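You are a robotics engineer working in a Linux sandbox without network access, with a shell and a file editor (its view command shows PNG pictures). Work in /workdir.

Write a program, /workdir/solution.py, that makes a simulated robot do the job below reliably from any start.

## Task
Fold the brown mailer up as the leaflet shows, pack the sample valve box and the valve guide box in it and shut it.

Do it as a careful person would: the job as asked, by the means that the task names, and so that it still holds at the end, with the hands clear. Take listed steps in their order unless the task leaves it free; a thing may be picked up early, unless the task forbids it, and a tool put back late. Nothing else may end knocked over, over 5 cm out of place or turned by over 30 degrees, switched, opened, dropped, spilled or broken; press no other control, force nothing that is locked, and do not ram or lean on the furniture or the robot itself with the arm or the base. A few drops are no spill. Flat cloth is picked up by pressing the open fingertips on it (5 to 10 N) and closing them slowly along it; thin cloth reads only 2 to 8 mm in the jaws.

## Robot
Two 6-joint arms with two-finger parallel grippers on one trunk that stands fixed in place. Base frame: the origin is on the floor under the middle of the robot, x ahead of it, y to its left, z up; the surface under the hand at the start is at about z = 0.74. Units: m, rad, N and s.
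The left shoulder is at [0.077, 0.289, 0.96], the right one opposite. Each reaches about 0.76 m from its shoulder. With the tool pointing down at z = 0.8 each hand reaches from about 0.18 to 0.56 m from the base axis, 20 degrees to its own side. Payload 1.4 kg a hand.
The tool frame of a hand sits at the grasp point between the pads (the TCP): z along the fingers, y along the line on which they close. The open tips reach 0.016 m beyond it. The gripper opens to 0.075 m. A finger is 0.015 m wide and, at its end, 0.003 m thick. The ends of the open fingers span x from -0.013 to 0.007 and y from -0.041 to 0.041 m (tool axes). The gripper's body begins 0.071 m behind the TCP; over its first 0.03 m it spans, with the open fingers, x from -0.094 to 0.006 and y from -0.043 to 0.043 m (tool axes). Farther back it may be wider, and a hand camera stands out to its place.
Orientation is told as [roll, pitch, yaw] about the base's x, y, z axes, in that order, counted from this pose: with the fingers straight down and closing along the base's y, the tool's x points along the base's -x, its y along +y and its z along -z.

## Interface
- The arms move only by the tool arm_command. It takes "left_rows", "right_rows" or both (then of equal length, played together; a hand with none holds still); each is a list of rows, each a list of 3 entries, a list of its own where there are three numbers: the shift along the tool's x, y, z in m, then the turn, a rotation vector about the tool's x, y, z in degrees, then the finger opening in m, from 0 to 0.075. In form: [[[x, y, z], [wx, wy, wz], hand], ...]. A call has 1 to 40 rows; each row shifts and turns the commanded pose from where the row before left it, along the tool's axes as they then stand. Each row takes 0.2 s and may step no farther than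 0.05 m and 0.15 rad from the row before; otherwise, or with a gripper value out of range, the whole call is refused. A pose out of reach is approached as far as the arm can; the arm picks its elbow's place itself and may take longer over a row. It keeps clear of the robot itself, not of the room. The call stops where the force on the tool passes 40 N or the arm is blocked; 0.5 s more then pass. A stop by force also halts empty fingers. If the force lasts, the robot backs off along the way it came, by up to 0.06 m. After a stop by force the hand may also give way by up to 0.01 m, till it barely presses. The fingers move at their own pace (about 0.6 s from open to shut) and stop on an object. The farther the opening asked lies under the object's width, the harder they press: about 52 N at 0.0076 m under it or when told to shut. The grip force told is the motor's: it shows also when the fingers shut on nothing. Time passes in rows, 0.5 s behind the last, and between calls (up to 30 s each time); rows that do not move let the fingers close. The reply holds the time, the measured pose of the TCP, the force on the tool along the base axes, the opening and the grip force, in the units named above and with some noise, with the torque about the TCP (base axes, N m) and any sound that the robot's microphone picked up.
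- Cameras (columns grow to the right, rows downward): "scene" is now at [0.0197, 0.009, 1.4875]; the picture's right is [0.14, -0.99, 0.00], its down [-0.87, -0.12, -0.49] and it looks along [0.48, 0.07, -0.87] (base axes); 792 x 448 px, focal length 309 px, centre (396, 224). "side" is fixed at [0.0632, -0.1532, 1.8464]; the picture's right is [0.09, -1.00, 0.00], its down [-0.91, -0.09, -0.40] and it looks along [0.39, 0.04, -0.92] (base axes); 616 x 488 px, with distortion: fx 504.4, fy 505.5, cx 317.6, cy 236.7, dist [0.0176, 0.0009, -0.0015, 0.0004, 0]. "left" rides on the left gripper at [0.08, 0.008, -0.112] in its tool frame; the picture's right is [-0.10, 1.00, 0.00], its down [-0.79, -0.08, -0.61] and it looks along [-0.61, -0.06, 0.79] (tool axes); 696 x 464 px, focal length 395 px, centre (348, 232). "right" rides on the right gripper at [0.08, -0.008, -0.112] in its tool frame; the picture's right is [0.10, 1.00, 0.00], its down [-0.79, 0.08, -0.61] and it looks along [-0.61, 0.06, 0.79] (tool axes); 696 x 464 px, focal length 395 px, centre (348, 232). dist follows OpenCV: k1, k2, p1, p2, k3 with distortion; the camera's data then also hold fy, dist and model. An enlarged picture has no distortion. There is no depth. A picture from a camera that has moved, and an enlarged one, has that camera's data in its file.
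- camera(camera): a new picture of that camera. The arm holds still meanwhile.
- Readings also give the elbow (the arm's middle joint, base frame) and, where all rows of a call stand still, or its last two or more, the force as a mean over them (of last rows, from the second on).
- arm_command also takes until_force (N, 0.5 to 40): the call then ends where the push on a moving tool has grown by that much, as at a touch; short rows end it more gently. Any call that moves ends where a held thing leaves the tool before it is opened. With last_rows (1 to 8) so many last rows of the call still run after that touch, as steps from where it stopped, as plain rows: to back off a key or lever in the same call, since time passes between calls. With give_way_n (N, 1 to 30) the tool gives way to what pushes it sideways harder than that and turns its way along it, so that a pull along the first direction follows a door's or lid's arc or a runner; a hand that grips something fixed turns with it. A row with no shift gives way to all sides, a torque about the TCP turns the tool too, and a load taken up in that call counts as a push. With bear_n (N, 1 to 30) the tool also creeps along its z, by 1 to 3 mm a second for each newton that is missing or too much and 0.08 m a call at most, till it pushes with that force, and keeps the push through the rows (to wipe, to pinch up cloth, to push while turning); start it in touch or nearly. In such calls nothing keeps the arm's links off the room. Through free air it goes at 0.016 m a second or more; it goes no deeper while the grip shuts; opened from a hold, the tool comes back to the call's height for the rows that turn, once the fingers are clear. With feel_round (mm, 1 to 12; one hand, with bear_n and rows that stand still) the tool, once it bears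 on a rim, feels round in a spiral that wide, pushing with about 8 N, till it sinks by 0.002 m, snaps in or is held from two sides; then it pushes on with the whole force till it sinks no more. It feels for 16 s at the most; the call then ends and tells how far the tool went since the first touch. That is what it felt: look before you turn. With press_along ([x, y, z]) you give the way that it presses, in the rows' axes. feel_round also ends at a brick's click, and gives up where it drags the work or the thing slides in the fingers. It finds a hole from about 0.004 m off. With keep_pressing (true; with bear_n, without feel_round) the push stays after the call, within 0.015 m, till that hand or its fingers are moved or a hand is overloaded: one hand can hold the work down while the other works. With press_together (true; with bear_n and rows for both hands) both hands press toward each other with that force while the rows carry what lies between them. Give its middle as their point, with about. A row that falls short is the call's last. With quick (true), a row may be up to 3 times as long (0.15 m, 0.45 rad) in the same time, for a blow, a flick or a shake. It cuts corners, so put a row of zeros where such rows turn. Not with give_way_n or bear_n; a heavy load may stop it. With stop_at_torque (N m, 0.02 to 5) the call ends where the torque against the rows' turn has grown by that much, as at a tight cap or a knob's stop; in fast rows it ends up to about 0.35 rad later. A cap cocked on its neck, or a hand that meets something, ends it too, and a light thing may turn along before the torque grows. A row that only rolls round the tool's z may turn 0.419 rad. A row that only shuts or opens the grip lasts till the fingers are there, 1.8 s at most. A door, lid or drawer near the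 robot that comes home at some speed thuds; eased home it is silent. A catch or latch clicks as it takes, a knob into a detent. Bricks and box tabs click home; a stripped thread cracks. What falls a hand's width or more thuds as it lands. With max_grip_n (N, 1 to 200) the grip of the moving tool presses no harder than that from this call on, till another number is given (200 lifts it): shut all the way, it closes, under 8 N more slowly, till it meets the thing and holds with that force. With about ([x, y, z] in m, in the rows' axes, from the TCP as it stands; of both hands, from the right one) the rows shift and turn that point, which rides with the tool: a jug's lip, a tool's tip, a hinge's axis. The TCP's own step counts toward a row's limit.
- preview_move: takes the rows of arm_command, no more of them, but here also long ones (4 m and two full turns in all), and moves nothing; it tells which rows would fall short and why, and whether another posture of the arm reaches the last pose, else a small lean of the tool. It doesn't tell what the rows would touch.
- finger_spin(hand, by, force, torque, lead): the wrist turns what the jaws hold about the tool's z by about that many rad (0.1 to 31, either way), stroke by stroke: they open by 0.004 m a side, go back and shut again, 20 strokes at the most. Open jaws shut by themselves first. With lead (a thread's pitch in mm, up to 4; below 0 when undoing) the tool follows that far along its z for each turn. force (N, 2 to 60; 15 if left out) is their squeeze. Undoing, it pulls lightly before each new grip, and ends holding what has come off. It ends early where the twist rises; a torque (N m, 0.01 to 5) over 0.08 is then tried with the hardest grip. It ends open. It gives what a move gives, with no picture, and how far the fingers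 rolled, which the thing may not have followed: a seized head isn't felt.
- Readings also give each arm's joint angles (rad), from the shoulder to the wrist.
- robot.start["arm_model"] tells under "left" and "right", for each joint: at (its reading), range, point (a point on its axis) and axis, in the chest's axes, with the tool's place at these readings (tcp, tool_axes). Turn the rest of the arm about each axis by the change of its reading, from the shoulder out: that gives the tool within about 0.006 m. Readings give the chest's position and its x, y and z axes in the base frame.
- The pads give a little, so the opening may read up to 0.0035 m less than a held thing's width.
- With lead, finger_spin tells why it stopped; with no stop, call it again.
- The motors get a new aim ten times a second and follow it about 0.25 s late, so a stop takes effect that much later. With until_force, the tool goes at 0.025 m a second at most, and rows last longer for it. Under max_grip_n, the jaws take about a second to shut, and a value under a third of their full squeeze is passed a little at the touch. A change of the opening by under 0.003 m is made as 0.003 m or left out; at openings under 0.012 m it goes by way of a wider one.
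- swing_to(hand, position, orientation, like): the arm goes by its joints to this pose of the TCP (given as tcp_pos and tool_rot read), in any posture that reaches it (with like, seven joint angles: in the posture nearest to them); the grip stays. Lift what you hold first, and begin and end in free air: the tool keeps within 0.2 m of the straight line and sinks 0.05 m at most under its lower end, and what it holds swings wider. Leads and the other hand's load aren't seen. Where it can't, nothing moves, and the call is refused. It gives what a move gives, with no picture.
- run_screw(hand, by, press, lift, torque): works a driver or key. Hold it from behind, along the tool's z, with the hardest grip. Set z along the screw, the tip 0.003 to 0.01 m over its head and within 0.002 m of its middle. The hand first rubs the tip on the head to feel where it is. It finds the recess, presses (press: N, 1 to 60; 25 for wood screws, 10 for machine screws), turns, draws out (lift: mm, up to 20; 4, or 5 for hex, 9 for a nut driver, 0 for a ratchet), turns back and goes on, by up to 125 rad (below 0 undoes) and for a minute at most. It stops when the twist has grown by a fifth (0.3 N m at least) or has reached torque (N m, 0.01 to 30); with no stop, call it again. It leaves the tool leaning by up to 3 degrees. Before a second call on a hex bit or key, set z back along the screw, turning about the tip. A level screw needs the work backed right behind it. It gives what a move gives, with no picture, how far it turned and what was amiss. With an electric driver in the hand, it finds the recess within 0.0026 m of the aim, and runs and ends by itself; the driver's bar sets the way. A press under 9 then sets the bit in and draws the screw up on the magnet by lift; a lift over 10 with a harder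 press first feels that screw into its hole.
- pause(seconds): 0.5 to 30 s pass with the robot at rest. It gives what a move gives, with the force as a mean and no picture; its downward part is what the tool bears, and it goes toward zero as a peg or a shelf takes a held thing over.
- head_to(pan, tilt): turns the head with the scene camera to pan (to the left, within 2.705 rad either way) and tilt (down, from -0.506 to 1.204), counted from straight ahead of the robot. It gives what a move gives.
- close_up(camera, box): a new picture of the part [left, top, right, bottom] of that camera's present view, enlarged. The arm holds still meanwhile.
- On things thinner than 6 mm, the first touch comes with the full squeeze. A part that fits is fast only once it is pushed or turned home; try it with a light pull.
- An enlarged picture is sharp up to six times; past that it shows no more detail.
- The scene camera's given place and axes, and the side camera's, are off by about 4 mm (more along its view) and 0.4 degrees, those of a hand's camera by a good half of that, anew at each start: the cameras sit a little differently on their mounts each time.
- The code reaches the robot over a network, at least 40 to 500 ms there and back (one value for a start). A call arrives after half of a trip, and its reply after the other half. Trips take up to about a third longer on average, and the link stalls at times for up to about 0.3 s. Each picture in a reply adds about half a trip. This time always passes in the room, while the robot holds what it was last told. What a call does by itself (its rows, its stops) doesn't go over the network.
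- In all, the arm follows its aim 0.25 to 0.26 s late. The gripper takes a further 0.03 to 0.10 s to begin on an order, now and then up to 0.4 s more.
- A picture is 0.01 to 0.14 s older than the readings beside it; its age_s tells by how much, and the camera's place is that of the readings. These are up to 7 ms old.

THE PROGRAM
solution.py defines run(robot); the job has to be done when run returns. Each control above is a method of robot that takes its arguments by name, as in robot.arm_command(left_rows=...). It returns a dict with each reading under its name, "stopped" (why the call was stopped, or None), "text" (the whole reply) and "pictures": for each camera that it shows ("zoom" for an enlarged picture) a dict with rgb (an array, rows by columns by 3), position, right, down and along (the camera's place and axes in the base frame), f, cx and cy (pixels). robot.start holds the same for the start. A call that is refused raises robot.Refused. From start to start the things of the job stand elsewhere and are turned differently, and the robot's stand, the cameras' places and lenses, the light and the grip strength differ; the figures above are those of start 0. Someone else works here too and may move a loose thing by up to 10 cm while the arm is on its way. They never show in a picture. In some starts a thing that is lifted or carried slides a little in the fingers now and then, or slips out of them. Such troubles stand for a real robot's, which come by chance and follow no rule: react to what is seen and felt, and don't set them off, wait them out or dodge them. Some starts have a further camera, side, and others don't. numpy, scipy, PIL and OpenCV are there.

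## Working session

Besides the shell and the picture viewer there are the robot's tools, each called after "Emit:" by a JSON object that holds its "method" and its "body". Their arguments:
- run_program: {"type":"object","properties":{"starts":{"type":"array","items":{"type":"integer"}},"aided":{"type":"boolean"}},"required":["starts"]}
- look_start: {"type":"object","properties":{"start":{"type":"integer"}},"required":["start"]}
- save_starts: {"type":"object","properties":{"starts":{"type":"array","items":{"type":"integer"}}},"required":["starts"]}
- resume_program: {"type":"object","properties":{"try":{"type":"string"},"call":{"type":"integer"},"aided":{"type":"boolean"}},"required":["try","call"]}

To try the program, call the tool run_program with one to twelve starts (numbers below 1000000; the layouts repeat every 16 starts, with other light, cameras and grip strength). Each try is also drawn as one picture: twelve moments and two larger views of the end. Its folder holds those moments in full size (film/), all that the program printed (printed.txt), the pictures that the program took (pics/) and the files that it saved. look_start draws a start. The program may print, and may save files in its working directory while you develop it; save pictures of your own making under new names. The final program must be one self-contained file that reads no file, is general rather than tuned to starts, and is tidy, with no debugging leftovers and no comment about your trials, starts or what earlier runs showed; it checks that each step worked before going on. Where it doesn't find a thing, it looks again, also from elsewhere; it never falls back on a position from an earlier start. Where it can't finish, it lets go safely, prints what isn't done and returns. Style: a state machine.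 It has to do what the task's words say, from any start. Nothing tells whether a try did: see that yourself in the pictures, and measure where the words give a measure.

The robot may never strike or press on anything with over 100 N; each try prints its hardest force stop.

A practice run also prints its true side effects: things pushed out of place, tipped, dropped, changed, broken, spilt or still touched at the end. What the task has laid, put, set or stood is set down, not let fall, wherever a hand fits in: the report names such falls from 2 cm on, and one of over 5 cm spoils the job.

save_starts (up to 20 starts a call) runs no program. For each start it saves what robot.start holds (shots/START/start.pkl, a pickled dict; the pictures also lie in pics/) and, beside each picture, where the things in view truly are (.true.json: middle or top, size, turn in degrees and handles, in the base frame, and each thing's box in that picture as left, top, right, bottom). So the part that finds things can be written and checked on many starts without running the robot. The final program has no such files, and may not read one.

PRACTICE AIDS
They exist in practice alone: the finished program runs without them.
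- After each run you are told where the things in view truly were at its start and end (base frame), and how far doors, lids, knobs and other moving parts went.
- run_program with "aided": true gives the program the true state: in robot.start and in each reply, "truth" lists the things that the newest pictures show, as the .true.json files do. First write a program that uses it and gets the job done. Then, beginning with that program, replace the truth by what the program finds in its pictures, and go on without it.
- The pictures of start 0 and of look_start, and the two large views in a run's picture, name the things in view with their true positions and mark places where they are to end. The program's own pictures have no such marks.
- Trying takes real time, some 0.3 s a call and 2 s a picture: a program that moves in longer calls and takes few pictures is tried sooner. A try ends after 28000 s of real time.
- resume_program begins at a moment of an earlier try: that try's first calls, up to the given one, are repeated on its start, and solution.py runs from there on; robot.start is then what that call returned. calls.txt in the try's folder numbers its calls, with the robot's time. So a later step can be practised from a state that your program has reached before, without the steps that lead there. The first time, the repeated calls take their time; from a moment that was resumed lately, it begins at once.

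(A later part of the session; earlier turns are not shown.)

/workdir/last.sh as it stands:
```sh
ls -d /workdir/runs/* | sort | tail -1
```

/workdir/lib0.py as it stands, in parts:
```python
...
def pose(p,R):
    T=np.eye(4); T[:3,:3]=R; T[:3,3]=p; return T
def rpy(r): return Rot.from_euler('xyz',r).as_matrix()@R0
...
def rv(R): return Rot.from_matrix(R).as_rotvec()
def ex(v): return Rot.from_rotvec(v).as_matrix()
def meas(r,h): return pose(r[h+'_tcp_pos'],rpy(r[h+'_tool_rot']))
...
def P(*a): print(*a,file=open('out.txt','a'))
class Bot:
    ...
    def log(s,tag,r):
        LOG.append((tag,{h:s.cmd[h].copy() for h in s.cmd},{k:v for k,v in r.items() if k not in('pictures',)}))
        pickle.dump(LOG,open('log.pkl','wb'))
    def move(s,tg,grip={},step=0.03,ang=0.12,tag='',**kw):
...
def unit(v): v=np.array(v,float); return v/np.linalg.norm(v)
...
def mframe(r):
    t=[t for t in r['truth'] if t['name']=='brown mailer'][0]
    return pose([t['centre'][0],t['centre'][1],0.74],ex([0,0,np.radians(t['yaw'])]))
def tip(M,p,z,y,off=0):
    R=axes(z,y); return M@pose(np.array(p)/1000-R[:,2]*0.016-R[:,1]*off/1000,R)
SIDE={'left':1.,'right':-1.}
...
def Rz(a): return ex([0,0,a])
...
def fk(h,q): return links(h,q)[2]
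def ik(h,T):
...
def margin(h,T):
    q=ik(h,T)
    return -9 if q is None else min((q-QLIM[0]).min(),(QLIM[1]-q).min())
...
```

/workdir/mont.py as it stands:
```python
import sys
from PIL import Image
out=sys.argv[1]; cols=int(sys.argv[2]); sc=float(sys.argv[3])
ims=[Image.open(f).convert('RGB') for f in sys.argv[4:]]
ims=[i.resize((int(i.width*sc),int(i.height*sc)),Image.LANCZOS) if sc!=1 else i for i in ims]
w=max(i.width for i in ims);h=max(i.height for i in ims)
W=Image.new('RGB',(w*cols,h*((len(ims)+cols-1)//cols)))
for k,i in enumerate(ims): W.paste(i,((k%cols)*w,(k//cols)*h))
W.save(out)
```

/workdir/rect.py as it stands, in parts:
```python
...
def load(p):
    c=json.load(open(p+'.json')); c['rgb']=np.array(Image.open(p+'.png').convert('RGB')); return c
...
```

Emit:
{"method": "run_program", "body": {"starts": [6], "aided": true}}

```text
start 6: the program ran to its end; ended at 23 s after 21 calls; force stops 0; side effects: sample box is still touched; picture: runs/006_start6/film.png
truly, at the start (base frame, m): brown mailer middle [0.441, 0.103, 0.741], turned -87.0 degrees; sample valve box middle [0.578, 0.282, 0.757], turned -176.0 degrees; brown mailer inside top [0.445, 0.103, 0.743], turned -87.0 degrees; valve guide box middle [0.533, -0.206, 0.75], turned 33.0 degrees; brown mailer left inner wall middle [0.431, 0.297, 0.741], turned to 0.0 degrees (shut 90.0, open 0.0); brown mailer left wall top middle [0.433, 0.263, 0.741], turned to 0.0 degrees (shut 90.0, open 0.0); brown mailer left front ear middle [0.349, 0.213, 0.741], turned to -0.0 degrees (shut 90.0, open 0.0); brown mailer left outer wall middle [0.435, 0.228, 0.741], turned to -0.0 degrees (shut 90.0, open 0.0); brown mailer right inner wall middle [0.452, -0.091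, 0.741], turned to 0.0 degrees (shut 90.0, open 0.0)
truly, at the end (base frame, m): brown mailer middle [0.443, 0.098, 0.741], turned -87.0 degrees; sample valve box middle [0.578, 0.282, 0.757], turned -176.0 degrees; brown mailer inside top [0.447, 0.098, 0.743], turned -87.0 degrees; valve guide box middle [0.533, -0.206, 0.75], turned 33.0 degrees; brown mailer left outer wall middle [0.436, 0.222, 0.742], turned to 0.0 degrees (shut 90.0, open 0.0); brown mailer front wall middle [0.355, 0.093, 0.742], turned to -0.0 degrees (shut 90.0, open 0.0); brown mailer left back ear middle [0.523, 0.217, 0.742], turned to 0.0 degrees (shut 90.0, open 0.0); brown mailer right front ear middle [0.363, -0.022, 0.742], turned to 0.0 degrees (shut 90.0, open 0.0); brown mailer left wall top middle [0.434, 0.257, 0.742], turned to -0.0 degrees (shut 90.0, open 0.0); brown mailer back wall middle [0.531, 0.103, 0.741], turned to 0.0 degrees (shut 90.0, open 0.0); brown mailer left inner wall middle [0.432, 0.291, 0.742], turned to -0.0 degrees (shut 90.0, open 0.0); brown mailer left front ear middle [0.35, 0.207, 0.742], turned to 0.0 degrees (shut 90.0, open 0.0); brown mailer right outer wall middle [0.45, -0.027, 0.742], turned to 0.0 degrees (shut 90.0, open 0.0); brown mailer right wall top middle [0.452, -0.062, 0.742], turned to -0.0 degrees (shut 90.0, open 0.0); brown mailer left lid wing middle [0.611, 0.213, 0.742], turned to 0.0 degrees (shut 90.0, open 0.0); brown mailer lid middle [0.617, 0.108, 0.741], turned to 0.0 degrees (shut 90.0, open 0.0)
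truly, parts that move: brown mailer left inner wall turns from 90 (shut) to 0 (open) degrees: 0 at the start, 0 to 0 on the way, -0 at the end; brown mailer left wall top turns from 90 (shut) to 0 (open) degrees: 0 at the start, 0 to 0 on the way, -0 at the end; brown mailer left front ear turns from 90 (shut) to 0 (open) degrees: -0 at the start, -0 to -0 on the way, 0 at the end; brown mailer left outer wall turns from 90 (shut) to 0 (open) degrees: -0 at the start, -0 to -0 on the way, 0 at the end; brown mailer right inner wall turns from 90 (shut) to 0 (open) degrees: 0 at the start, 0 to 0 on the way, 0 at the end; brown mailer left back ear turns from 90 (shut) to 0 (open) degrees: 0 at the start, 0 to 0 on the way, 0 at the end; brown mailer right front ear turns from 90 (shut) to 0 (open) degrees: -0 at the start, -0 to -0 on the way, 0 at the end; brown mailer front wall turns from 90 (shut) to 0 (open) degrees: 0 at the start, 0 to 0 on the way, -0 at the end
```

```bash
cd /workdir; d=$(sh last.sh); echo $d; tail -1 $d/calls.txt; cat $d/out.txt; python3 mont.py /tmp/a.png 3 0.7 $(ls $d/pics/*.png | tail -6)
```

```text
/workdir/runs/006_start6
21 22.7 s close_up
above l e [-4. -2.  3.] F [-0.9 -3.   0.1]  M[0.441, 0.103, 0.741] -87.0 0
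above r e [ 4. -2.  1.] F [-0.8  0.9  0.2]  M[0.441, 0.103, 0.741] -87.0 0
near l e [-3.  5.  6.] F [-1.3 -0.   0.7]  M[0.441, 0.103, 0.741] -87.0 0
near r e [-2.  2.  7.] F [ 0.5 -0.   1.1]  M[0.441, 0.103, 0.741] -87.0 0
down0 l e [-3.  4.  5.] F [ 0.3 -0.3  0.9]  M[0.441, 0.103, 0.741] -87.0 0
down0 r e [-2.  1.  6.] F [-0.   1.   0.4]  M[0.441, 0.103, 0.741] -87.0 0
down-10 l e [-3.  4. 12.] F [-1.4 -0.7  3. ]  M[0.442, 0.102, 0.741] -87.0 0
down-10 r e [-2.  1.  6.] F [-0.1  1.   0.6]  M[0.442, 0.102, 0.741] -87.0 0
down-20 l e [ 1.  5. 26.] F [-2.8 -0.7  8.4]  M[0.443, 0.098, 0.741] -87.0 0
down-20 r e [-2.  1. 13.] F [ 1.5 -1.   5.9]  M[0.443, 0.098, 0.741] -87.0 0
y-130 r e [-1. -7. 12.] F [ 3.2 -5.3  6.4]  M[0.443, 0.098, 0.741] -87.0 0
y-120 r e [ -1. -16.  12.] F [ 3.5 -6.2  6.7]  M[0.443, 0.098, 0.741] -87.0 0
y-115 r e [ -2. -20.  11.] F [ 4.  -7.5  8.5]  M[0.443, 0.098, 0.741] -87.0 0
y-110 r e [ -2. -24.  11.] F [ 2.3 -6.6  9.1]  M[0.443, 0.098, 0.741] -87.0 0
y-105 r e [ -3. -28.  10.] F [ 1.9 -7.   7.1]  M[0.443, 0.098, 0.741] -87.0 0
z-8 r e [-3. -8.  9.] F [ 1.2 -2.1  1.6]  M[0.443, 0.098, 0.741] -87.0 0
z-2 r e [-3. -7.  3.] F [ 1.1 -1.1  0.6]  M[0.443, 0.098, 0.741] -87.0 0
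z4 r e [-3. -7. -2.] F [ 0.4 -0.8 -0.2]  M[0.443, 0.098, 0.741] -87.0 0
z10 r e [-1. -7. -7.] F [-0.3 -1.  -0.9]  M[0.443, 0.098, 0.741] -87.0 0
z16 r e [ -0.  -7. -12.] F [-0.1  0.3 -0.4]  M[0.443, 0.098, 0.741] -87.0 0
```

View /tmp/a.png

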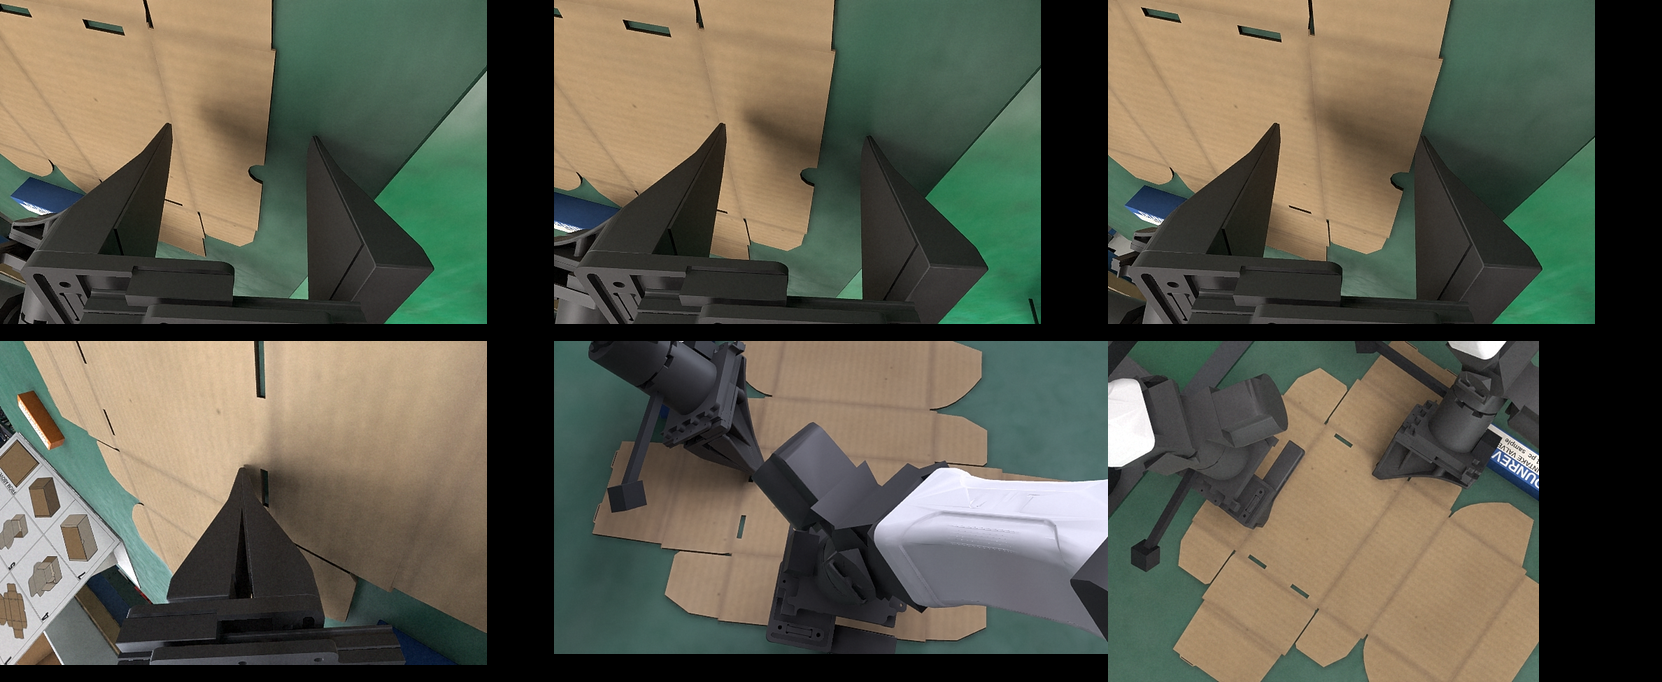

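```bash
cd /workdir; cat >> lib0.py <<'E'
def restore(b,run,tag):
    L=pickle.load(open('/workdir/runs/%s/log.pkl'%run,'rb'))
    e=[l for l in L if l[0]==tag][-1]; b.cmd={h:e[1][h].copy() for h in e[1]}; b.last=e[2]
    b.g={h:(0 if e[2][h+'_grip_width']<0.01 else min(0.075,e[2][h+'_grip_width'])) for h in b.g}
S6=pickle.load(open('/workdir/shots/6/start.pkl','rb'))
E
cat > exp.py <<'E'
def run(robot):
    b=Bot(robot); D=np.radians
    restore(b,'006_start6','z16')
    sc=S6['pictures']['scene']; M=pose([0.441,0.103,0.74],Rz(D(-87))); b.M=M
    zl,yl=[0.6,0,-0.8],[-1,0,0]
    zr,yr=[-0.2,0.3,-1],[0,-1,0]
    R=lambda p: tip(M,p,zr,yr,37.5)
    b.move({'right':R([60,-118,10])},tag='back')
    for z in (0,-4,-7):
        b.move({'right':R([60,-118,z])},tag='z%d'%z)
    robot.camera(camera='right')
    for y in (-110,-102,-94,-86):
        b.move({'right':R([60,y,-7])},tag='y%d'%y)
    robot.camera(camera='right')
    for z in (0,8,16,24,32):
        b.move({'right':R([60,-86,z])},tag='z%d'%z)
    robot.camera(camera='right')
E
cat lib0.py exp.py > solution.py
```

```text
(no output)
```

Emit:
{"method": "resume_program", "body": {"try": "006_start6", "call": 21, "aided": true}}

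```text
start 6: the program ran to its end; ended at 38 s after 16 calls; force stops 0; side effects: sample box is still touched; picture: runs/007_start6/film.png
truly, at the start (base frame, m): brown mailer middle [0.441, 0.103, 0.741], turned -87.0 degrees; sample valve box middle [0.578, 0.282, 0.757], turned -176.0 degrees; brown mailer inside top [0.445, 0.103, 0.743], turned -87.0 degrees; valve guide box middle [0.533, -0.206, 0.75], turned 33.0 degrees; brown mailer left inner wall middle [0.431, 0.297, 0.741], turned to 0.0 degrees (shut 90.0, open 0.0); brown mailer left wall top middle [0.433, 0.263, 0.741], turned to 0.0 degrees (shut 90.0, open 0.0); brown mailer left front ear middle [0.349, 0.213, 0.741], turned to -0.0 degrees (shut 90.0, open 0.0); brown mailer left outer wall middle [0.435, 0.228, 0.741], turned to -0.0 degrees (shut 90.0, open 0.0); brown mailer right inner wall middle [0.452, -0.091, 0.741], turned to 0.0 degrees (shut 90.0, open 0.0)
truly, at the end (base frame, m): brown mailer middle [0.457, 0.094, 0.741], turned -79.0 degrees; sample valve box middle [0.578, 0.282, 0.757], turned -176.0 degrees; brown mailer inside top [0.461, 0.094, 0.743], turned -79.0 degrees; valve guide box middle [0.533, -0.206, 0.75], turned 33.0 degrees; brown mailer left outer wall middle [0.434, 0.216, 0.742], turned to 0.0 degrees (shut 90.0, open 0.0); brown mailer front wall middle [0.371, 0.077, 0.742], turned to -0.0 degrees (shut 90.0, open 0.0); brown mailer left back ear middle [0.521, 0.223, 0.742], turned to 0.0 degrees (shut 90.0, open 0.0); brown mailer left wall top middle [0.427, 0.251, 0.742], turned to 0.0 degrees (shut 90.0, open 0.0); brown mailer right front ear middle [0.394, -0.036, 0.742], turned to 0.0 degrees (shut 90.0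, open 0.0); brown mailer back wall middle [0.544, 0.11, 0.741], turned to -0.0 degrees (shut 90.0, open 0.0); brown mailer left inner wall middle [0.421, 0.284, 0.742], turned to -0.0 degrees (shut 90.0, open 0.0); brown mailer left front ear middle [0.35, 0.19, 0.742], turned to 0.0 degrees (shut 90.0, open 0.0); brown mailer right outer wall middle [0.481, -0.029, 0.741], turned to -0.0 degrees (shut 90.0, open 0.0); brown mailer left lid wing middle [0.609, 0.23, 0.742], turned to 0.0 degrees (shut 90.0, open 0.0); brown mailer right wall top middle [0.487, -0.063, 0.741], turned to 0.0 degrees (shut 90.0, open 0.0); brown mailer lid middle [0.628, 0.126, 0.741], turned to 0.0 degrees (shut 90.0, open 0.0)
truly, parts that move: brown mailer left inner wall turns from 90 (shut) to 0 (open) degrees: 0 at the start, 0 to 0 on the way, -0 at the end; brown mailer left wall top turns from 90 (shut) to 0 (open) degrees: 0 at the start, 0 to 0 on the way, 0 at the end; brown mailer left front ear turns from 90 (shut) to 0 (open) degrees: -0 at the start, -0 to -0 on the way, 0 at the end; brown mailer left outer wall turns from 90 (shut) to 0 (open) degrees: -0 at the start, -0 to -0 on the way, 0 at the end; brown mailer right inner wall turns from 90 (shut) to 0 (open) degrees: 0 at the start, 0 to 0 on the way, 0 at the end; brown mailer left back ear turns from 90 (shut) to 0 (open) degrees: 0 at the start, 0 to 0 on the way, 0 at the end; brown mailer right front ear turns from 90 (shut) to 0 (open) degrees: -0 at the start, -0 to -0 on the way, 0 at the end; brown mailer front wall turns from 90 (shut) to 0 (open) degrees: 0 at the start, 0 to 0 on the way, -0 at the end
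```

```bash
cd /workdir; d=$(sh last.sh); echo $d; tail -1 $d/calls.txt; cat $d/out.txt; python3 mont.py /tmp/a.png 3 0.7 $(ls $d/pics/*.png | tail -3)
```

```text
/workdir/runs/007_start6
37 38.0 s camera
back r e [ 1.  0. -6.] F [-1.1  2.   0.3]  M[0.443, 0.098, 0.741] -87.0 0
z0 r e [-2.  2.  2.] F [-1.4  0.6 -0.1]  M[0.443, 0.098, 0.741] -87.0 0
z-4 r e [-2.  2.  5.] F [ 1.6 -0.9 -0.4]  M[0.443, 0.098, 0.741] -87.0 0
z-7 r e [-2.  2.  6.] F [-0.5 -0.1  0.8]  M[0.443, 0.098, 0.741] -87.0 0
y-110 r e [-1. -4.  6.] F [ 2.1 -3.7  3. ]  M[0.443, 0.098, 0.741] -87.0 0
y-102 r e [ 0. -8.  6.] F [ 2.  -1.5  0.3]  M[0.445, 0.097, 0.741] -85.0 0
y-94 r e [-2. -6.  6.] F [ 2.1 -2.1  2.4]  M[0.454, 0.094, 0.741] -81.0 0
y-86 r e [ -4. -10.   5.] F [ 2.4 -4.   3.4]  M[0.457, 0.094, 0.741] -79.0 0
z0 r e [ -4. -10.  -1.] F [ 1.4 -2.2 -0.1]  M[0.457, 0.094, 0.741] -79.0 0
z8 r e [-3. -9. -8.] F [ 0.4 -1.2  0.6]  M[0.457, 0.094, 0.741] -79.0 0
z16 r e [ -0.  -8. -14.] F [ 0.6  0.1 -0.9]  M[0.457, 0.094, 0.741] -79.0 0
z24 r e [  0.  -7. -14.] F [-0.4  0.9 -1. ]  M[0.457, 0.094, 0.741] -79.0 0
z32 r e [  1.  -7. -14.] F [-0.7  0.8 -1. ]  M[0.457, 0.094, 0.741] -79.0 0
```

View /tmp/a.png

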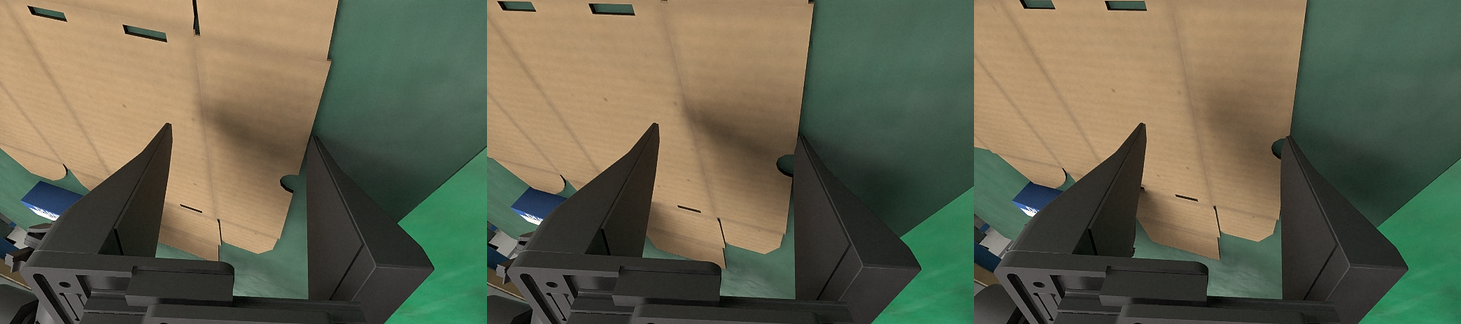

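```bash
cd /workdir
python3 - <<'E'
import json,glob,numpy as np
np.set_printoptions(precision=1,suppress=True)
acc={}
for s in range(16):
    T={}
    for f in glob.glob(f'shots/{s}/pics/*.true.json'):
        for t in json.load(open(f))['things']: T[t['name']]=t
    m=T['brown mailer']; 
    # yaw from symmetric pairs
    a=np.radians(m['yaw']); num=0;den=0
    u=np.array([np.cos(a),np.sin(a)]); v=np.array([-u[1],u[0]])
    for n in T:
        if 'left' in n and n.replace('left','right') in T:
            d=np.array(T[n.replace('left','right')]['centre'][:2])-T[n]['centre'][:2]; num+=(d@v)*(d@u); den+=(d@u)**2
    a+=num/den if den else 0
    u=np.array([np.cos(a),np.sin(a)]); v=np.array([-u[1],u[0]])
    for n,t in T.items():
        if 'pivot' not in t: continue
        for k in('pivot','centre','handles'):
            if k not in t: continue
            p=np.ravel(t[k])[:2]-m['centre'][:2]; x,y=p@u*1000,p@v*1000
            acc.setdefault((n.replace('brown mailer ','').replace('left','S').replace('right','S'),k,str(t['shut_open'])),[]).append([abs(x) if 'left' in n or 'right' in n else x,y])
for k,v in sorted(acc.items()): print(k,len(v),np.mean(v,0))
E
python3 - <<'E'
import sys; sys.path.insert(0,'/workdir')
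from lib0 import *
def jac(h,q):
    T=fk(h,q); J=np.zeros((6,6))
    for i in range(6):
        d=np.zeros(6); d[i]=1e-5; U=fk(h,q+d); J[:3,i]=(U[:3,3]-T[:3,3])/1e-5; J[3:,i]=rv(U[:3,:3]@T[:3,:3].T)/1e-5
    return J
for f in ('003','006','007'):
  for tag,cmd,r in pickle.load(open(f'/workdir/runs/{f}_start6/log.pkl','rb'))[:(8 if f=='003' else 99)]:
    h='left' if f=='003' else 'right'
    q=ik(h,meas(r,h)); qc=ik(h,cmd[h]); tau=-jac(h,q).T@np.r_[r[h+'_wrist_force'],r[h+'_torque']]
    print(tag.ljust(8),((qc-q)*1000).round(0),tau.round(2))
E
```

```text
('S back ear', 'centre', '[90.0, 0.0]') 23 [115.   86.4]
('S back ear', 'handles', '[90.0, 0.0]') 23 [134.5  82.7]
('S back ear', 'pivot', '[90.0, 0.0]') 23 [89.9 88.7]
('S front ear', 'centre', '[90.0, 0.0]') 25 [115.  -86.7]
('S front ear', 'handles', '[90.0, 0.0]') 25 [134.4 -82.8]
('S front ear', 'pivot', '[90.0, 0.0]') 25 [ 90.  -88.8]
('S inner wall', 'centre', '[90.0, 0.0]') 26 [194.    0.1]
('S inner wall', 'handles', '[90.0, 0.0]') 26 [217.4   0.2]
('S inner wall', 'pivot', '[90.0, 0.0]') 26 [163.1  -0. ]
('S lid wing', 'centre', '[90.0, 0.0]') 12 [105.3 174.6]
('S lid wing', 'handles', '[90.0, 0.0]') 12 [128.1 186.1]
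('S lid wing', 'pivot', '[90.0, 0.0]') 12 [ 82.  172.8]
('S outer wall', 'centre', '[90.0, 0.0]') 27 [125.1  -0. ]
('S outer wall', 'pivot', '[90.0, 0.0]') 27 [93.3 -0.1]
('S wall top', 'centre', '[90.0, 0.0]') 22 [159.8   0. ]
('S wall top', 'pivot', '[90.0, 0.0]') 22 [156.3   0. ]
('back wall', 'centre', '[90.0, 0.0]') 11 [ 0.1 88.2]
('back wall', 'pivot', '[90.0, 0.0]') 11 [ 0.1 56.4]
('front wall', 'centre', '[90.0, 0.0]') 11 [ -0.  -87.7]
('front wall', 'pivot', '[90.0, 0.0]') 11 [ -0.1 -56.5]
('lid', 'centre', '[90.0, 0.0]') 6 [  0.1 174.3]
('lid', 'pivot', '[90.0, 0.0]') 6 [  0.  119.4]
('tuck flap', 'centre', '[90.0, 0.0]') 3 [ -0.  256.7]
('tuck flap', 'handles', '[90.0, 0.0]') 3 [  0.4 276.9]
('tuck flap', 'pivot', '[90.0, 0.0]') 3 [  0.2 229.1]
a0       [  4.   8.  -9. -12.  -1.   2.] [ 0.12 -0.27 -1.02 -0.73 -0.12  0.07]
a1       [-10.  10. -13.  17.  -2. -17.] [-0.42 -0.39 -0.82 -0.51  0.19 -0.03]
a2       [  4. -17.  14. -12.  -1.   2.] [ 0.17  0.29  0.76  0.44 -0.08  0.02]
a3       [ 7. -3.  2.  7.  1.  5.] [-0.03 -0.24 -1.05 -0.78 -0.07  0.12]
a4       [ -3. -20.  10.  -8.   0. -10.] [-0.19  0.19  0.38  0.19  0.14 -0.07]
a5       [ -4.   6.   6.  -2.  -1. -11.] [ 0.34  0.46  0.49  0.1  -0.16  0.06]
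a6       [ -2. -15. -11.  14.  -1.  -9.] [ 0.03 -0.17 -0.07  0.06 -0.05 -0.01]
a7       [ -2. -15. -11.  15.   0.  -9.] [ 0.07 -0.23 -0.3  -0.07 -0.05  0.02]
above    [  4.  13. -13.  -5.   8.  -9.] [ 0.12  0.17  0.4   0.24 -0.04  0.  ]
near     [ 5. 13.  9. -9.  9. -8.] [ 0.19  0.37  0.11 -0.06 -0.12 -0.03]
down0    [ 2. 14.  4. -8.  7. -7.] [ 0.32  0.24  0.31  0.13 -0.13  0.04]
down-10  [ 2. 18. -2. -4.  7. -8.] [ 0.26  0.35  0.39  0.16 -0.12  0.07]
down-20  [  2.  33.   2. -23.   6.  -8.] [ 0.06  1.96  0.6  -0.27 -0.06  0.02]
y-130    [-11.  40. -11. -31.   5. -12.] [-0.8   1.37 -0.89 -1.22  0.21 -0.1 ]
y-120    [-19.  44. -13. -55.  25. -21.] [-0.97  1.31 -1.16 -1.47  0.39 -0.22]
y-115    [-21.  44. -12. -68.  39. -26.] [-1.19  1.77 -1.27 -1.77  0.46 -0.31]
y-110    [-24.  42.  -5. -89.  52. -26.] [-1.45  2.36 -0.42 -1.37  0.57 -0.26]
y-105    [-28.  44.  -8. -96.  60. -31.] [-1.65  1.56 -0.86 -1.43  0.72 -0.32]
z-8      [-10.  29.  -5. -29.  18. -18.] [-0.27  0.22 -0.5  -0.49  0.09 -0.09]
z-2      [ -9.  15.  -8.  -9.  17. -14.] [ 0.03 -0.04 -0.45 -0.34  0.04 -0.06]
z4       [ -9.   1.  -7.  -0.  16. -14.] [-0.17 -0.24 -0.36 -0.2   0.1  -0.03]
z10      [ -7. -13.  -4.   2.  14. -10.] [-0.34 -0.42 -0.34 -0.09  0.23 -0.14]
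z16      [ -7. -24.  -4.   4.  12. -10.] [ 0.04 -0.13 -0.01  0.04  0.01  0.03]
back     [  5. -24.  18. -12.   9.   3.] [ 0.23  0.5   0.85  0.47 -0.08  0.12]
z0       [  3.  -0.  14. -14.   9.   4.] [-0.27  0.18  0.48  0.28  0.11  0.04]
z-4      [  4.   9.   9. -11.  11.   5.] [ 0.21 -0.48 -0.75 -0.4  -0.02 -0.05]
z-7      [  3.  13.   8. -13.  10.   5.] [-0.2   0.4   0.32  0.1   0.04  0.02]
y-110    [ -5.  20.  -9. -12.   7.  -7.] [-0.54  0.45 -0.86 -0.86  0.2  -0.12]
y-102    [ -8.  23. -12. -24.  10. -10.] [ 0.21 -0.39 -0.92 -0.61 -0.08 -0.08]
y-94     [ -8.  20.  -9. -12.   7. -10.] [ 0.02  0.45 -0.55 -0.61 -0.03 -0.08]
y-86     [-15.  19.  -4. -27.  15. -14.] [-0.46  0.62 -0.84 -0.92  0.18 -0.2 ]
z0       [-14.   3.  -4. -12.  17. -14.] [-0.24 -0.53 -0.97 -0.59  0.13 -0.09]
z8       [-11. -13.  -6.   2.  17. -12.] [-0.21  0.05 -0.27 -0.24  0.1  -0.09]
z16      [ -6. -27. -10.  15.  16.  -9.] [ 0.23 -0.43 -0.34 -0.09 -0.04 -0.01]
z24      [ -6. -24. -10.  13.  13.  -9.] [ 0.23 -0.27  0.08  0.17  0.02 -0.05]
z32      [ -6. -23. -12.  12.  12.  -8.] [ 0.04 -0.2   0.18  0.26  0.08  0.  ]
```

```bash
cd /workdir
cat > vis.py <<'E'
import cv2
def arc(cx,cy,r,a0,a1,n): return [(cx+r*np.cos(a),cy+r*np.sin(a)) for a in np.radians(np.linspace(a0,a1,n))]
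def mirror(pts): return [(-x,y) for x,y in pts[::-1]]
def flipy(pts): return [(x,-y) for x,y in pts[::-1]]
EAR=[(90,59.7),(138,59.7),(141.5,63.5),(141.5,101),(117,115.5),(90,117.3)]
OUTER=[(93.2,-56.5),(98,-57.8),(156.4,-57.8),(156.4,57.8),(98,57.8),(93.2,56.5)]
TOP=[(156.4,-54.3),(163.1,-54),(163.1,54),(156.4,54.3)]
INNER=[(163.1,-54),(223.4,-50.7),(223.4,50.7),(163.1,54)]
WING=[(82,121.5),(91,122.5),(101,127),(112,135.5),(124,149.5),(135.5,168),(135.5,203),(82,222)]
TUCK=[(77,229.1)]+arc(54,262,23,0,90,5); TUCK=TUCK+mirror(TUCK)
FRONT=[(-90,-56.5),(-90,-119.5)]+arc(0,-119.5,11,180,0,7)+[(90,-119.5),(90,-56.5)]
# name: parent, point on hinge, hinge axis, outline (counter-clockwise, flat, mm)
PANELS={'base':(None,None,None,[(-93.2,-56.5),(93.2,-56.5),(93.2,56.5),(-93.2,56.5)]),
 'F':('base',(0,-56.5),(-1,0),FRONT),'B':('base',(0,56.5),(1,0),[(-90,56.5),(90,56.5),(90,119.5),(-90,119.5)]),
 'L':('B',(0,119.5),(1,0),[(-82,119.5),(82,119.5),(82,229.1),(-82,229.1)]),'T':('L',(0,229.1),(1,0),TUCK)}
for n,s in(('r',1),('l',-1)):
    m=(lambda p:p) if s>0 else mirror
    PANELS.update({n+'FE':('F',(90*s,0),(0,-s),m(flipy(EAR))),n+'BE':('B',(90*s,0),(0,-s),m(EAR)),n+'O':('base',(93.2*s,0),(0,-s),m(OUTER)),
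      n+'T':(n+'O',(156.4*s,0),(0,-s),m(TOP)),n+'I':(n+'T',(163.1*s,0),(0,-s),m(INNER)),n+'W':('L',(82*s,0),(0,-s),m(WING))})
SLOTS=[[(sx*86.5+a,sy*29.5+b) for a,b in((-2.3,-11.7),(-2.3,11.7),(2.3,11.7),(2.3,-11.7))] for sx in(1,-1) for sy in(1,-1)]
def frames(ang):
    out={}
    for n,(par,p,ax,_) in PANELS.items():
        if par is None: out[n]=np.eye(4); continue
        R=ex(np.array([*ax,0])*np.radians(ang.get(n,0))); c=np.array([*p,1.5])/1000
        out[n]=out[par]@pose(c-R@c,R)
    return out
def app(T,X): return np.asarray(X)@T[:3,:3].T+T[:3,3]
def campose(c): return pose(c['position'],Rot.from_matrix(np.column_stack([c['right'],c['down'],c['along']])).as_matrix())
def pix(c,X):
    z=np.maximum(X[...,2],1e-3); x=X[...,0]/z; y=X[...,1]/z
    if c.get('dist') is not None:
        k1,k2,p1,p2,k3=c['dist']; r=np.minimum(x*x+y*y,2); g=1+k1*r+k2*r*r+k3*r**3
        x,y=x*g+2*p1*x*y+p2*(r+2*x*x), y*g+p1*(r+2*y*y)+2*p2*x*y
    return np.stack([c['cx']-.5+c['f']*x,c['cy']-.5+c.get('fy',c['f'])*y],-1)
inv=np.linalg.inv
def flat_mask(res,half):
    n=int(2*half/res); m=np.zeros((n,n),np.uint8)
    for P_ in PANELS.values(): cv2.fillPoly(m,[np.round((np.array(P_[3])+half)/res*16-8).astype(np.int32)],1,shift=4)
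    return m
def flat_edges(step=4):
    m=flat_mask(0.5,320); X=[];N=[]
    for poly in [p[3] for p in PANELS.values()]+SLOTS:
        poly=np.array(poly,float); slot=len(poly)==4 and np.ptp(poly[:,0])<5
        for a,b in zip(poly,np.roll(poly,-1,0)):
            L=np.linalg.norm(b-a); t=(b-a)/L; nr=np.array([t[1],-t[0]])
            if L<4: continue
            k=max(1,int((L-3)/step))
            for u in (np.arange(k)+.5)/k*(L-3)+1.5:
                p=a+t*u; o=((p+nr*3.5+320)/0.5).astype(int)
                if abs(p[0])>223 and 16<abs(p[1])<43: continue
                if slot or not m[o[1],o[0]]: X.append([*p,3]); N.append([*nr,0])
    return np.array(X)/1000,np.array(N)
FX,FN=flat_edges()
def classes(rgb):
    f=cv2.GaussianBlur(rgb,(0,0),0.7).astype(np.float32)+2; r,g,b=f[...,0],f[...,1],f[...,2]
    brown=(r>1.06*g)&(r<1.55*g)&(g>1.03*b)&(g<1.8*b)&(r>45)
    green=(g>1.15*r)&(g>0.95*b)&(g>22)
    return brown,green
def sample(img,uv): return cv2.remap(img,uv[...,0].astype(np.float32),uv[...,1].astype(np.float32),cv2.INTER_LINEAR,borderMode=cv2.BORDER_CONSTANT)
def twist(x): return pose(x[:3],ex(x[3:]))
def find_blank(cams,z=0.743):
    res=5.; xs=np.arange(-150,1000,res); ys=np.arange(-750,750,res); X,Y=np.meshgrid(xs,ys); W=np.stack([X/1000,Y/1000,X*0+z],-1)
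    ev=np.zeros(X.shape,np.float32)
    for c in cams:
        br,gr=classes(c['rgb']); Xc=app(inv(campose(c)),W)
        ev+=sample(br.astype(np.float32)-gr,pix(c,Xc))*(Xc[...,2]>0.05)
    ev=np.clip(ev,-1,1); m=flat_mask(res,320); ring=cv2.dilate(m,np.ones((9,9)))-m; t=m.astype(np.float32)-ring
    best=(-1e9,)
    pad=cv2.copyMakeBorder(ev,64,63,64,63,cv2.BORDER_CONSTANT,value=0)
    for a in range(0,360,3):
        tr=cv2.warpAffine(t,cv2.getRotationMatrix2D((63.5,63.5),-a,1),(128,128))
        _,v,_,l=cv2.minMaxLoc(cv2.matchTemplate(pad,tr,cv2.TM_CCORR))
        if v>best[0]: best=(v,a,xs[l[0]]-res/2,ys[l[1]]-res/2)
    return pose([best[2]/1000,best[3]/1000,0.74],Rz(np.radians(best[1]))),best[0]/abs(t).sum()
def fit_flat(c,T,sig=(0.02,0.07),spans=(40,28,18,10,6,4,4)):
    """T: blank in camera frame. Returns refined T, information matrix (twist in camera frame), count, rms."""
    br,gr=classes(c['rgb']); red=cv2.GaussianBlur(c['rgb'][...,0].astype(np.float32),(0,0),0.8); brf=br.astype(np.float32); grf=gr.astype(np.float32)
    h,w=red.shape; T0=T.copy(); prior=np.diag([sig[0]**-2]*3+[sig[1]**-2]*3)
    for span in spans:
        Xc=app(T,FX); u=pix(c,Xc); tan=pix(c,app(T,FX+np.cross([0,0,1],FN)*1e-3))-u; nr=np.stack([tan[:,1],-tan[:,0]],1); nr/=np.linalg.norm(nr,axis=1)[:,None]+1e-9
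        nr*=np.sign(np.sum(nr*(pix(c,app(T,FX+FN*1e-3))-u),1))[:,None]
        ok=(Xc[:,2]>0.04)&(u[:,0]>4)&(u[:,0]<w-5)&(u[:,1]>4)&(u[:,1]<h-5)
        if ok.sum()<12: return T0,np.zeros((6,6)),0,9
        Xc,u,nr=Xc[ok],u[ok],nr[ok]; s=np.arange(-span-1,span+2.); S=u[:,None]+s[None,:,None]*nr[:,None]
        v=sample(red,S); g=(v[:,:-2]-v[:,2:]); S=S[:,1:-1]; d=nr[:,None]
        side=(3+c['f']*0.0035/Xc[:,2])[:,None,None]
        good=(sample(brf,S-3*d)>0.6)&((sample(grf,S+3*d)>0.5)|(sample(grf,S+side*d)>0.5))
        sc=g*good/(v[:,:-2]+20)*(1-0.4*(s[1:-1]/span)**2); k=np.clip(sc.argmax(1),1,g.shape[1]-2); i=np.arange(len(k))
        a,b,e=g[i,k-1],g[i,k],g[i,k+1]; off=s[1:-1][k]+np.clip(0.5*(a-e)/np.minimum(a-2*b+e,-1e-6),-1,1)
        ok=sc[i,k]>0.08; Xc,nr,tgt=Xc[ok],nr[ok],(u+off[:,None]*nr)[ok]
        if ok.sum()<12: return T0,np.zeros((6,6)),0,9
        for it in range(4):
            r=np.sum((pix(c,Xc)-tgt)*nr,1)
            gx=np.stack([np.sum((pix(c,Xc+e*1e-5)-tgt)*nr,1)-r for e in np.eye(3)],1)/1e-5
            J=np.hstack([gx,np.cross(Xc,gx)]); scale=max(0.6,span/(3+2*it)); wt=1/(1+(r/scale)**2)**(1 if it<2 else 2)
            H=(J*wt[:,None]).T@J/(scale*3)**2; D=T@inv(T0); x0=np.r_[D[:3,3],rv(D[:3,:3])]
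            dx=twist(-np.linalg.solve(H+prior,J.T@(wt*r)/(scale*3)**2+prior@x0)); T=dx@T; Xc=app(dx,Xc)
    return T,H,int((abs(r)<1.5).sum()),float(np.sqrt(np.sum(wt*r*r)/wt.sum()))
def draw(c,T,ang={},col=(255,0,255),img=None):
    img=c['rgb'].copy() if img is None else img; Fr=frames(ang)
    for n,P_ in PANELS.items():
        X=app(T@Fr[n],np.array([[*p,3 if not ang else 1.5] for p in P_[3]])/1000)
        if X[:,2].min()>0.02: cv2.polylines(img,[np.round(pix(c,X)*16).astype(np.int32)],True,col,1,cv2.LINE_AA,4)
    return img
E
cat > t1.py <<'E'
exec(open('/workdir/lib0.py').read()); exec(open('/workdir/vis.py').read())
import json,glob,time
from PIL import Image
ims=[]
for s in range(16):
    st=pickle.load(open(f'shots/{s}/start.pkl','rb')); P_=st['pictures']
    t=[t for f in glob.glob(f'shots/{s}/pics/*.true.json') for t in json.load(open(f))['things'] if t['name']=='brown mailer'][0]
    t0=time.time(); M,sc=find_blank([P_['scene']]); o='%d %.2f %s %.0f |'%(s,sc,((M[:2,3]-t['centre'][:2])*1000).round(),np.degrees(rv(M[:3,:3]@Rz(-np.radians(t['yaw'])))[2]))
    for n in('scene','left','right'):
        c=P_[n]; C=campose(c); T,H,k,rms=fit_flat(c,inv(C)@M,*([(0.005,0.007),(10,6,4,3)] if n=='scene' else []))
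        E_=C@T; o+=' %s n%d %.2f %s %s'%(n[0],k,rms,((E_[:3,3]-[*t['centre'][:2],.74])*1000).round(),np.degrees(rv(E_[:3,:3]@Rz(-np.radians(t['yaw'])))).round(1))
        if s in(0,9) and n!='scene': ims.append(draw(c,T))
    print(o)
Image.fromarray(np.vstack([np.hstack(ims[:2]),np.hstack(ims[2:])])).save('/tmp/a.png')
E
python3 t1.py
```

```text
0 0.74 [-6.  2.] 1 | s n212 0.15 [-3.  1. -2.] [0.1 0.1 0.8] l n277 0.17 [12. -6. 14.] [-0.3 -2.8  1.1] r n270 0.17 [ 9. 18. 14.] [ 2.5 -2.9 -0.7]
1 0.66 [ -8. -14.] -0 | s n208 0.23 [ -7. -10.   1.] [ 0.3  0.  -0.6] l n242 0.15 [-8. -4.  8.] [-0.6  0.6 -1.6] r n263 0.16 [-5. -5. -4.] [-0.5  1.5  0.4]
2 0.81 [ 7. -1.] -0 | s n227 0.14 [4. 0. 6.] [ 0.1 -0.1  0. ] l n283 0.17 [18. -7.  9.] [-0.9 -3.3  1.3] r n280 0.17 [11. 12. 16.] [ 1.7 -2.  -0.6]
3 0.84 [-4.  2.] -1 | s n255 0.16 [-2.  0. -5.] [-0.3  0.  -0.2] l n131 0.11 [-37.   1.  -4.] [ 1.1  2.2 -3. ] r n95 0.13 [11. -7. -3.] [-0.5 -2.8 -0.5]
4 0.91 [ 2. -2.] -1 | s n323 0.14 [ 0. -5.  4.] [-0.4 -0.1 -0.2] l n121 0.13 [-6.  5. -7.] [0.4 1.2 0.1] r n88 0.11 [17.  0.  2.] [ 1.3  2.  -3.2]
5 0.92 [-3. -2.] -0 | s n311 0.13 [-6. -1.  4.] [ 0.1  0.1 -0.2] l n58 0.08 [ 2. -2. 13.] [-0.7 -2.9 -1.1] r n104 0.10 [ 15. -18.  -8.] [-1.7 -1.2 -2.3]
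6 0.92 [-14.  -1.] 0 | s n326 0.13 [-11.   0.   1.] [-0.1  0.   0.2] l n89 0.14 [-15.  10. -24.] [ 2.6  2.1 -0.6] r n111 0.12 [-9. 10.  3.] [1.1 2.9 0.1]
7 0.75 [-3.  9.] 0 | s n227 0.12 [-2.  7.  5.] [ 0.1 -0.1 -0.3] l n247 0.17 [-6.  7.  4.] [0.3 1.6 1.5] r n295 0.18 [ 1. -5.  1.] [-1.   0.1 -0.1]
8 0.67 [-2.  5.] 1 | s n160 0.14 [-1.  2.  0.] [0.  0.  0.6] l n94 0.15 [12. -2. -1.] [0.1 1.4 5.1] r n200 0.19 [  1. -10.  -0.] [-2.  -0.9  0.8]
9 0.75 [-6.  3.] 1 | s n239 0.19 [-4.  5. -0.] [0.3 0.1 0.3] l n251 0.18 [0. 3. 1.] [-0.9  2.6  2.4] r n267 0.17 [  3. -21.   1.] [-2.   1.3 -4. ]
10 0.89 [-1.  4.] -0 | s n262 0.14 [-4.  5.  8.] [-0.  -0.1 -0. ] l n45 0.08 [18. -3.  7.] [-0.4  1.5  2.5] r n81 0.13 [-16. -12. -15.] [-2.2  0.6  1.9]
11 0.89 [ 1. -0.] -1 | s n309 0.16 [ 2. -2. -1.] [-0.4 -0.1 -0.2] l n94 0.15 [22.  4.  6.] [-0.4  0.5  3. ] r n293 0.20 [14. -2.  1.] [ 0.  -0.5 -2.5]
12 0.88 [-5.  2.] -0 | s n299 0.11 [-2.  1. -3.] [-0.  0.  0.] l n113 0.13 [-10.  13. -10.] [ 1.7 -1.9 -1.3] r n215 0.18 [0. 6. 8.] [ 1.1 -0.8 -0.3]
13 0.86 [2. 5.] 1 | s n282 0.14 [0. 4. 3.] [ 0.1 -0.   0.6] l n305 0.18 [ 17. -19.  15.] [-2.7 -3.1  1.5] r n258 0.16 [-0. -0.  4.] [ 0.7  1.4 -2.7]
14 0.83 [ 0. -9.] -2 | s n257 0.26 [-2. -5.  8.] [-0.2 -0.1 -1.3] l n300 0.15 [  5. -11.  13.] [-1.8 -1.5  0.3] r n104 0.13 [ 41. -32.  -4.] [-1.2 -0.5 -5.4]
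15 0.82 [1. 4.] -0 | s n253 0.13 [-1.  3.  5.] [ 0.  -0.1 -0.2] l n201 0.15 [-6.  6.  0.] [ 0.9  0.6 -0.3] r n0 9.00 [0. 4. 0.] [-0.  0. -0.]
```

View /tmp/a.png

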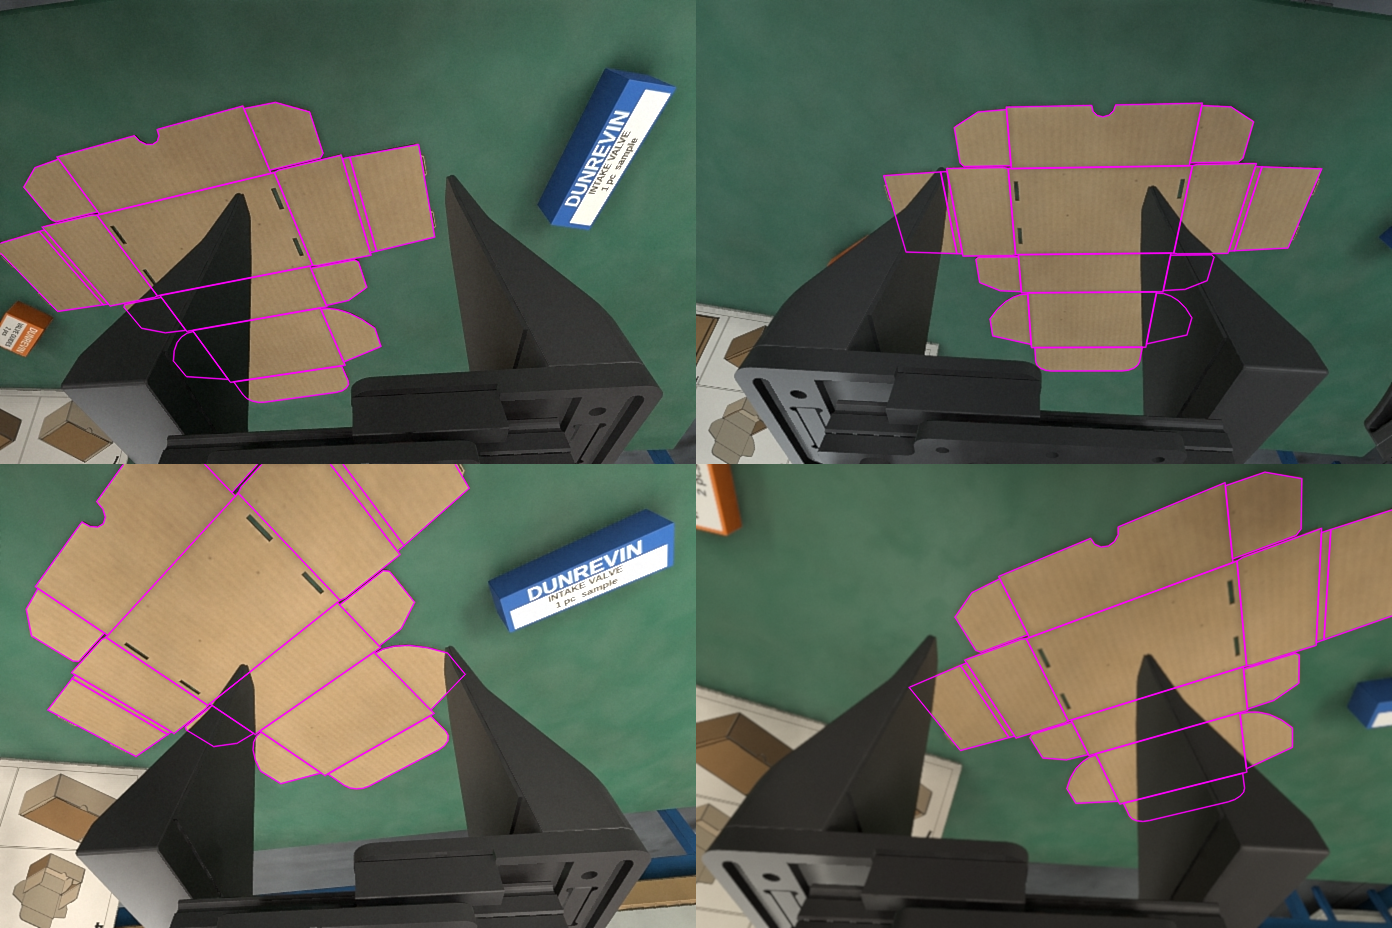

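```bash
cd /workdir; cat >> lib0.py <<'E'
CAM={'left':np.array([0.08,0.008,-0.112]),'right':np.array([0.08,-0.008,-0.112])}
def jmove(b,h,q1,tag='',rate=0.1,q0=None):
    q0=ik(h,b.cmd[h]); n=max(1,int(np.ceil(abs(q1-q0).max()/rate)))
    while True:
        Ts=[fk(h,q0+(q1-q0)*i/n) for i in range(n+1)]
        L=[[list(U[:3,:3].T@(Q[:3,3]-U[:3,3])),list(np.degrees(rv(U[:3,:3].T@Q[:3,:3]))),b.g[h]] for U,Q in zip(Ts,Ts[1:])]
        if all(np.linalg.norm(l[0])<0.048 and np.linalg.norm(l[1])<8.4 for l in L): break
        n+=1
    for k in range(0,n,40): r=b.r.arm_command(**{h+'_rows':L[k:k+40]})
    b.cmd[h]=Ts[-1]; b.last=r; b.log(tag,r)
    for k in r:
        if 'reach' in k: P('!!',tag,k,r[k])
    return r
E
cat > exp.py <<'E'
def run(robot):
    b=Bot(robot); D=np.radians; M=mframe(robot.start); rng=np.random.default_rng(int(M[0,3]*1000))
    park={h:pose([0.25,0.5*SIDE[h],1.0],rpy([0,0,0])) for h in SIDE}
    b.move(park,grip={'left':0.075,'right':0.075})
    data=[]
    for h in SIDE:
        k=0
        while k<22:
            R=rpy([rng.uniform(-.8,.8),rng.uniform(-.8,.4),0]); R=Rz(rng.uniform(-2,2))@R
            p=M[:3,3]+[rng.uniform(-.12,.1),rng.uniform(-.12,.12),rng.uniform(.09,.22)]; T=pose(p,R)
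            if margin(h,T)<0.08: continue
            c=p+R@CAM[h]; look=R@[-.61,0,.79]; d=M[:3,3]-c
            if unit(d)@unit(R@[-.4,0,.9])<0.85: continue
            q0=ik(h,b.cmd[h]); q1=ik(h,T); ok=True
            for u in np.linspace(0,1,12):
                U=fk(h,q0+(q1-q0)*u); cc=U[:3,3]+U[:3,:3]@CAM[h]; pts=[U[:3,3]+U[:3,:3]@v for v in([0,.045,.016],[0,-.045,.016],[-.1,.07,-.07],[-.1,-.07,-.07],CAM[h])]
                if min(x[2] for x in pts)<0.8 or any(x[0]<0.22 and x[2]<0.97 for x in pts) or max(x[0] for x in pts)>0.6: ok=False
            if not ok: continue
            r=jmove(b,h,q1,'c'); r=robot.pause(seconds=0.6); b.log('p',r); c=robot.camera(camera=h)['pictures'][h]
            data.append((h,{a:v for a,v in r.items() if a!='pictures'},c,q0,q1)); k+=1
        b.move({h:pose(b.cmd[h][:3,3]+[0,0,0.0],b.cmd[h][:3,:3])})
        jmove(b,h,ik(h,park[h]))
    pickle.dump((M,robot.start['pictures']['scene'],data),open('cal.pkl','wb'))
E
cat lib0.py exp.py > solution.py
```

```text
(no output)
```

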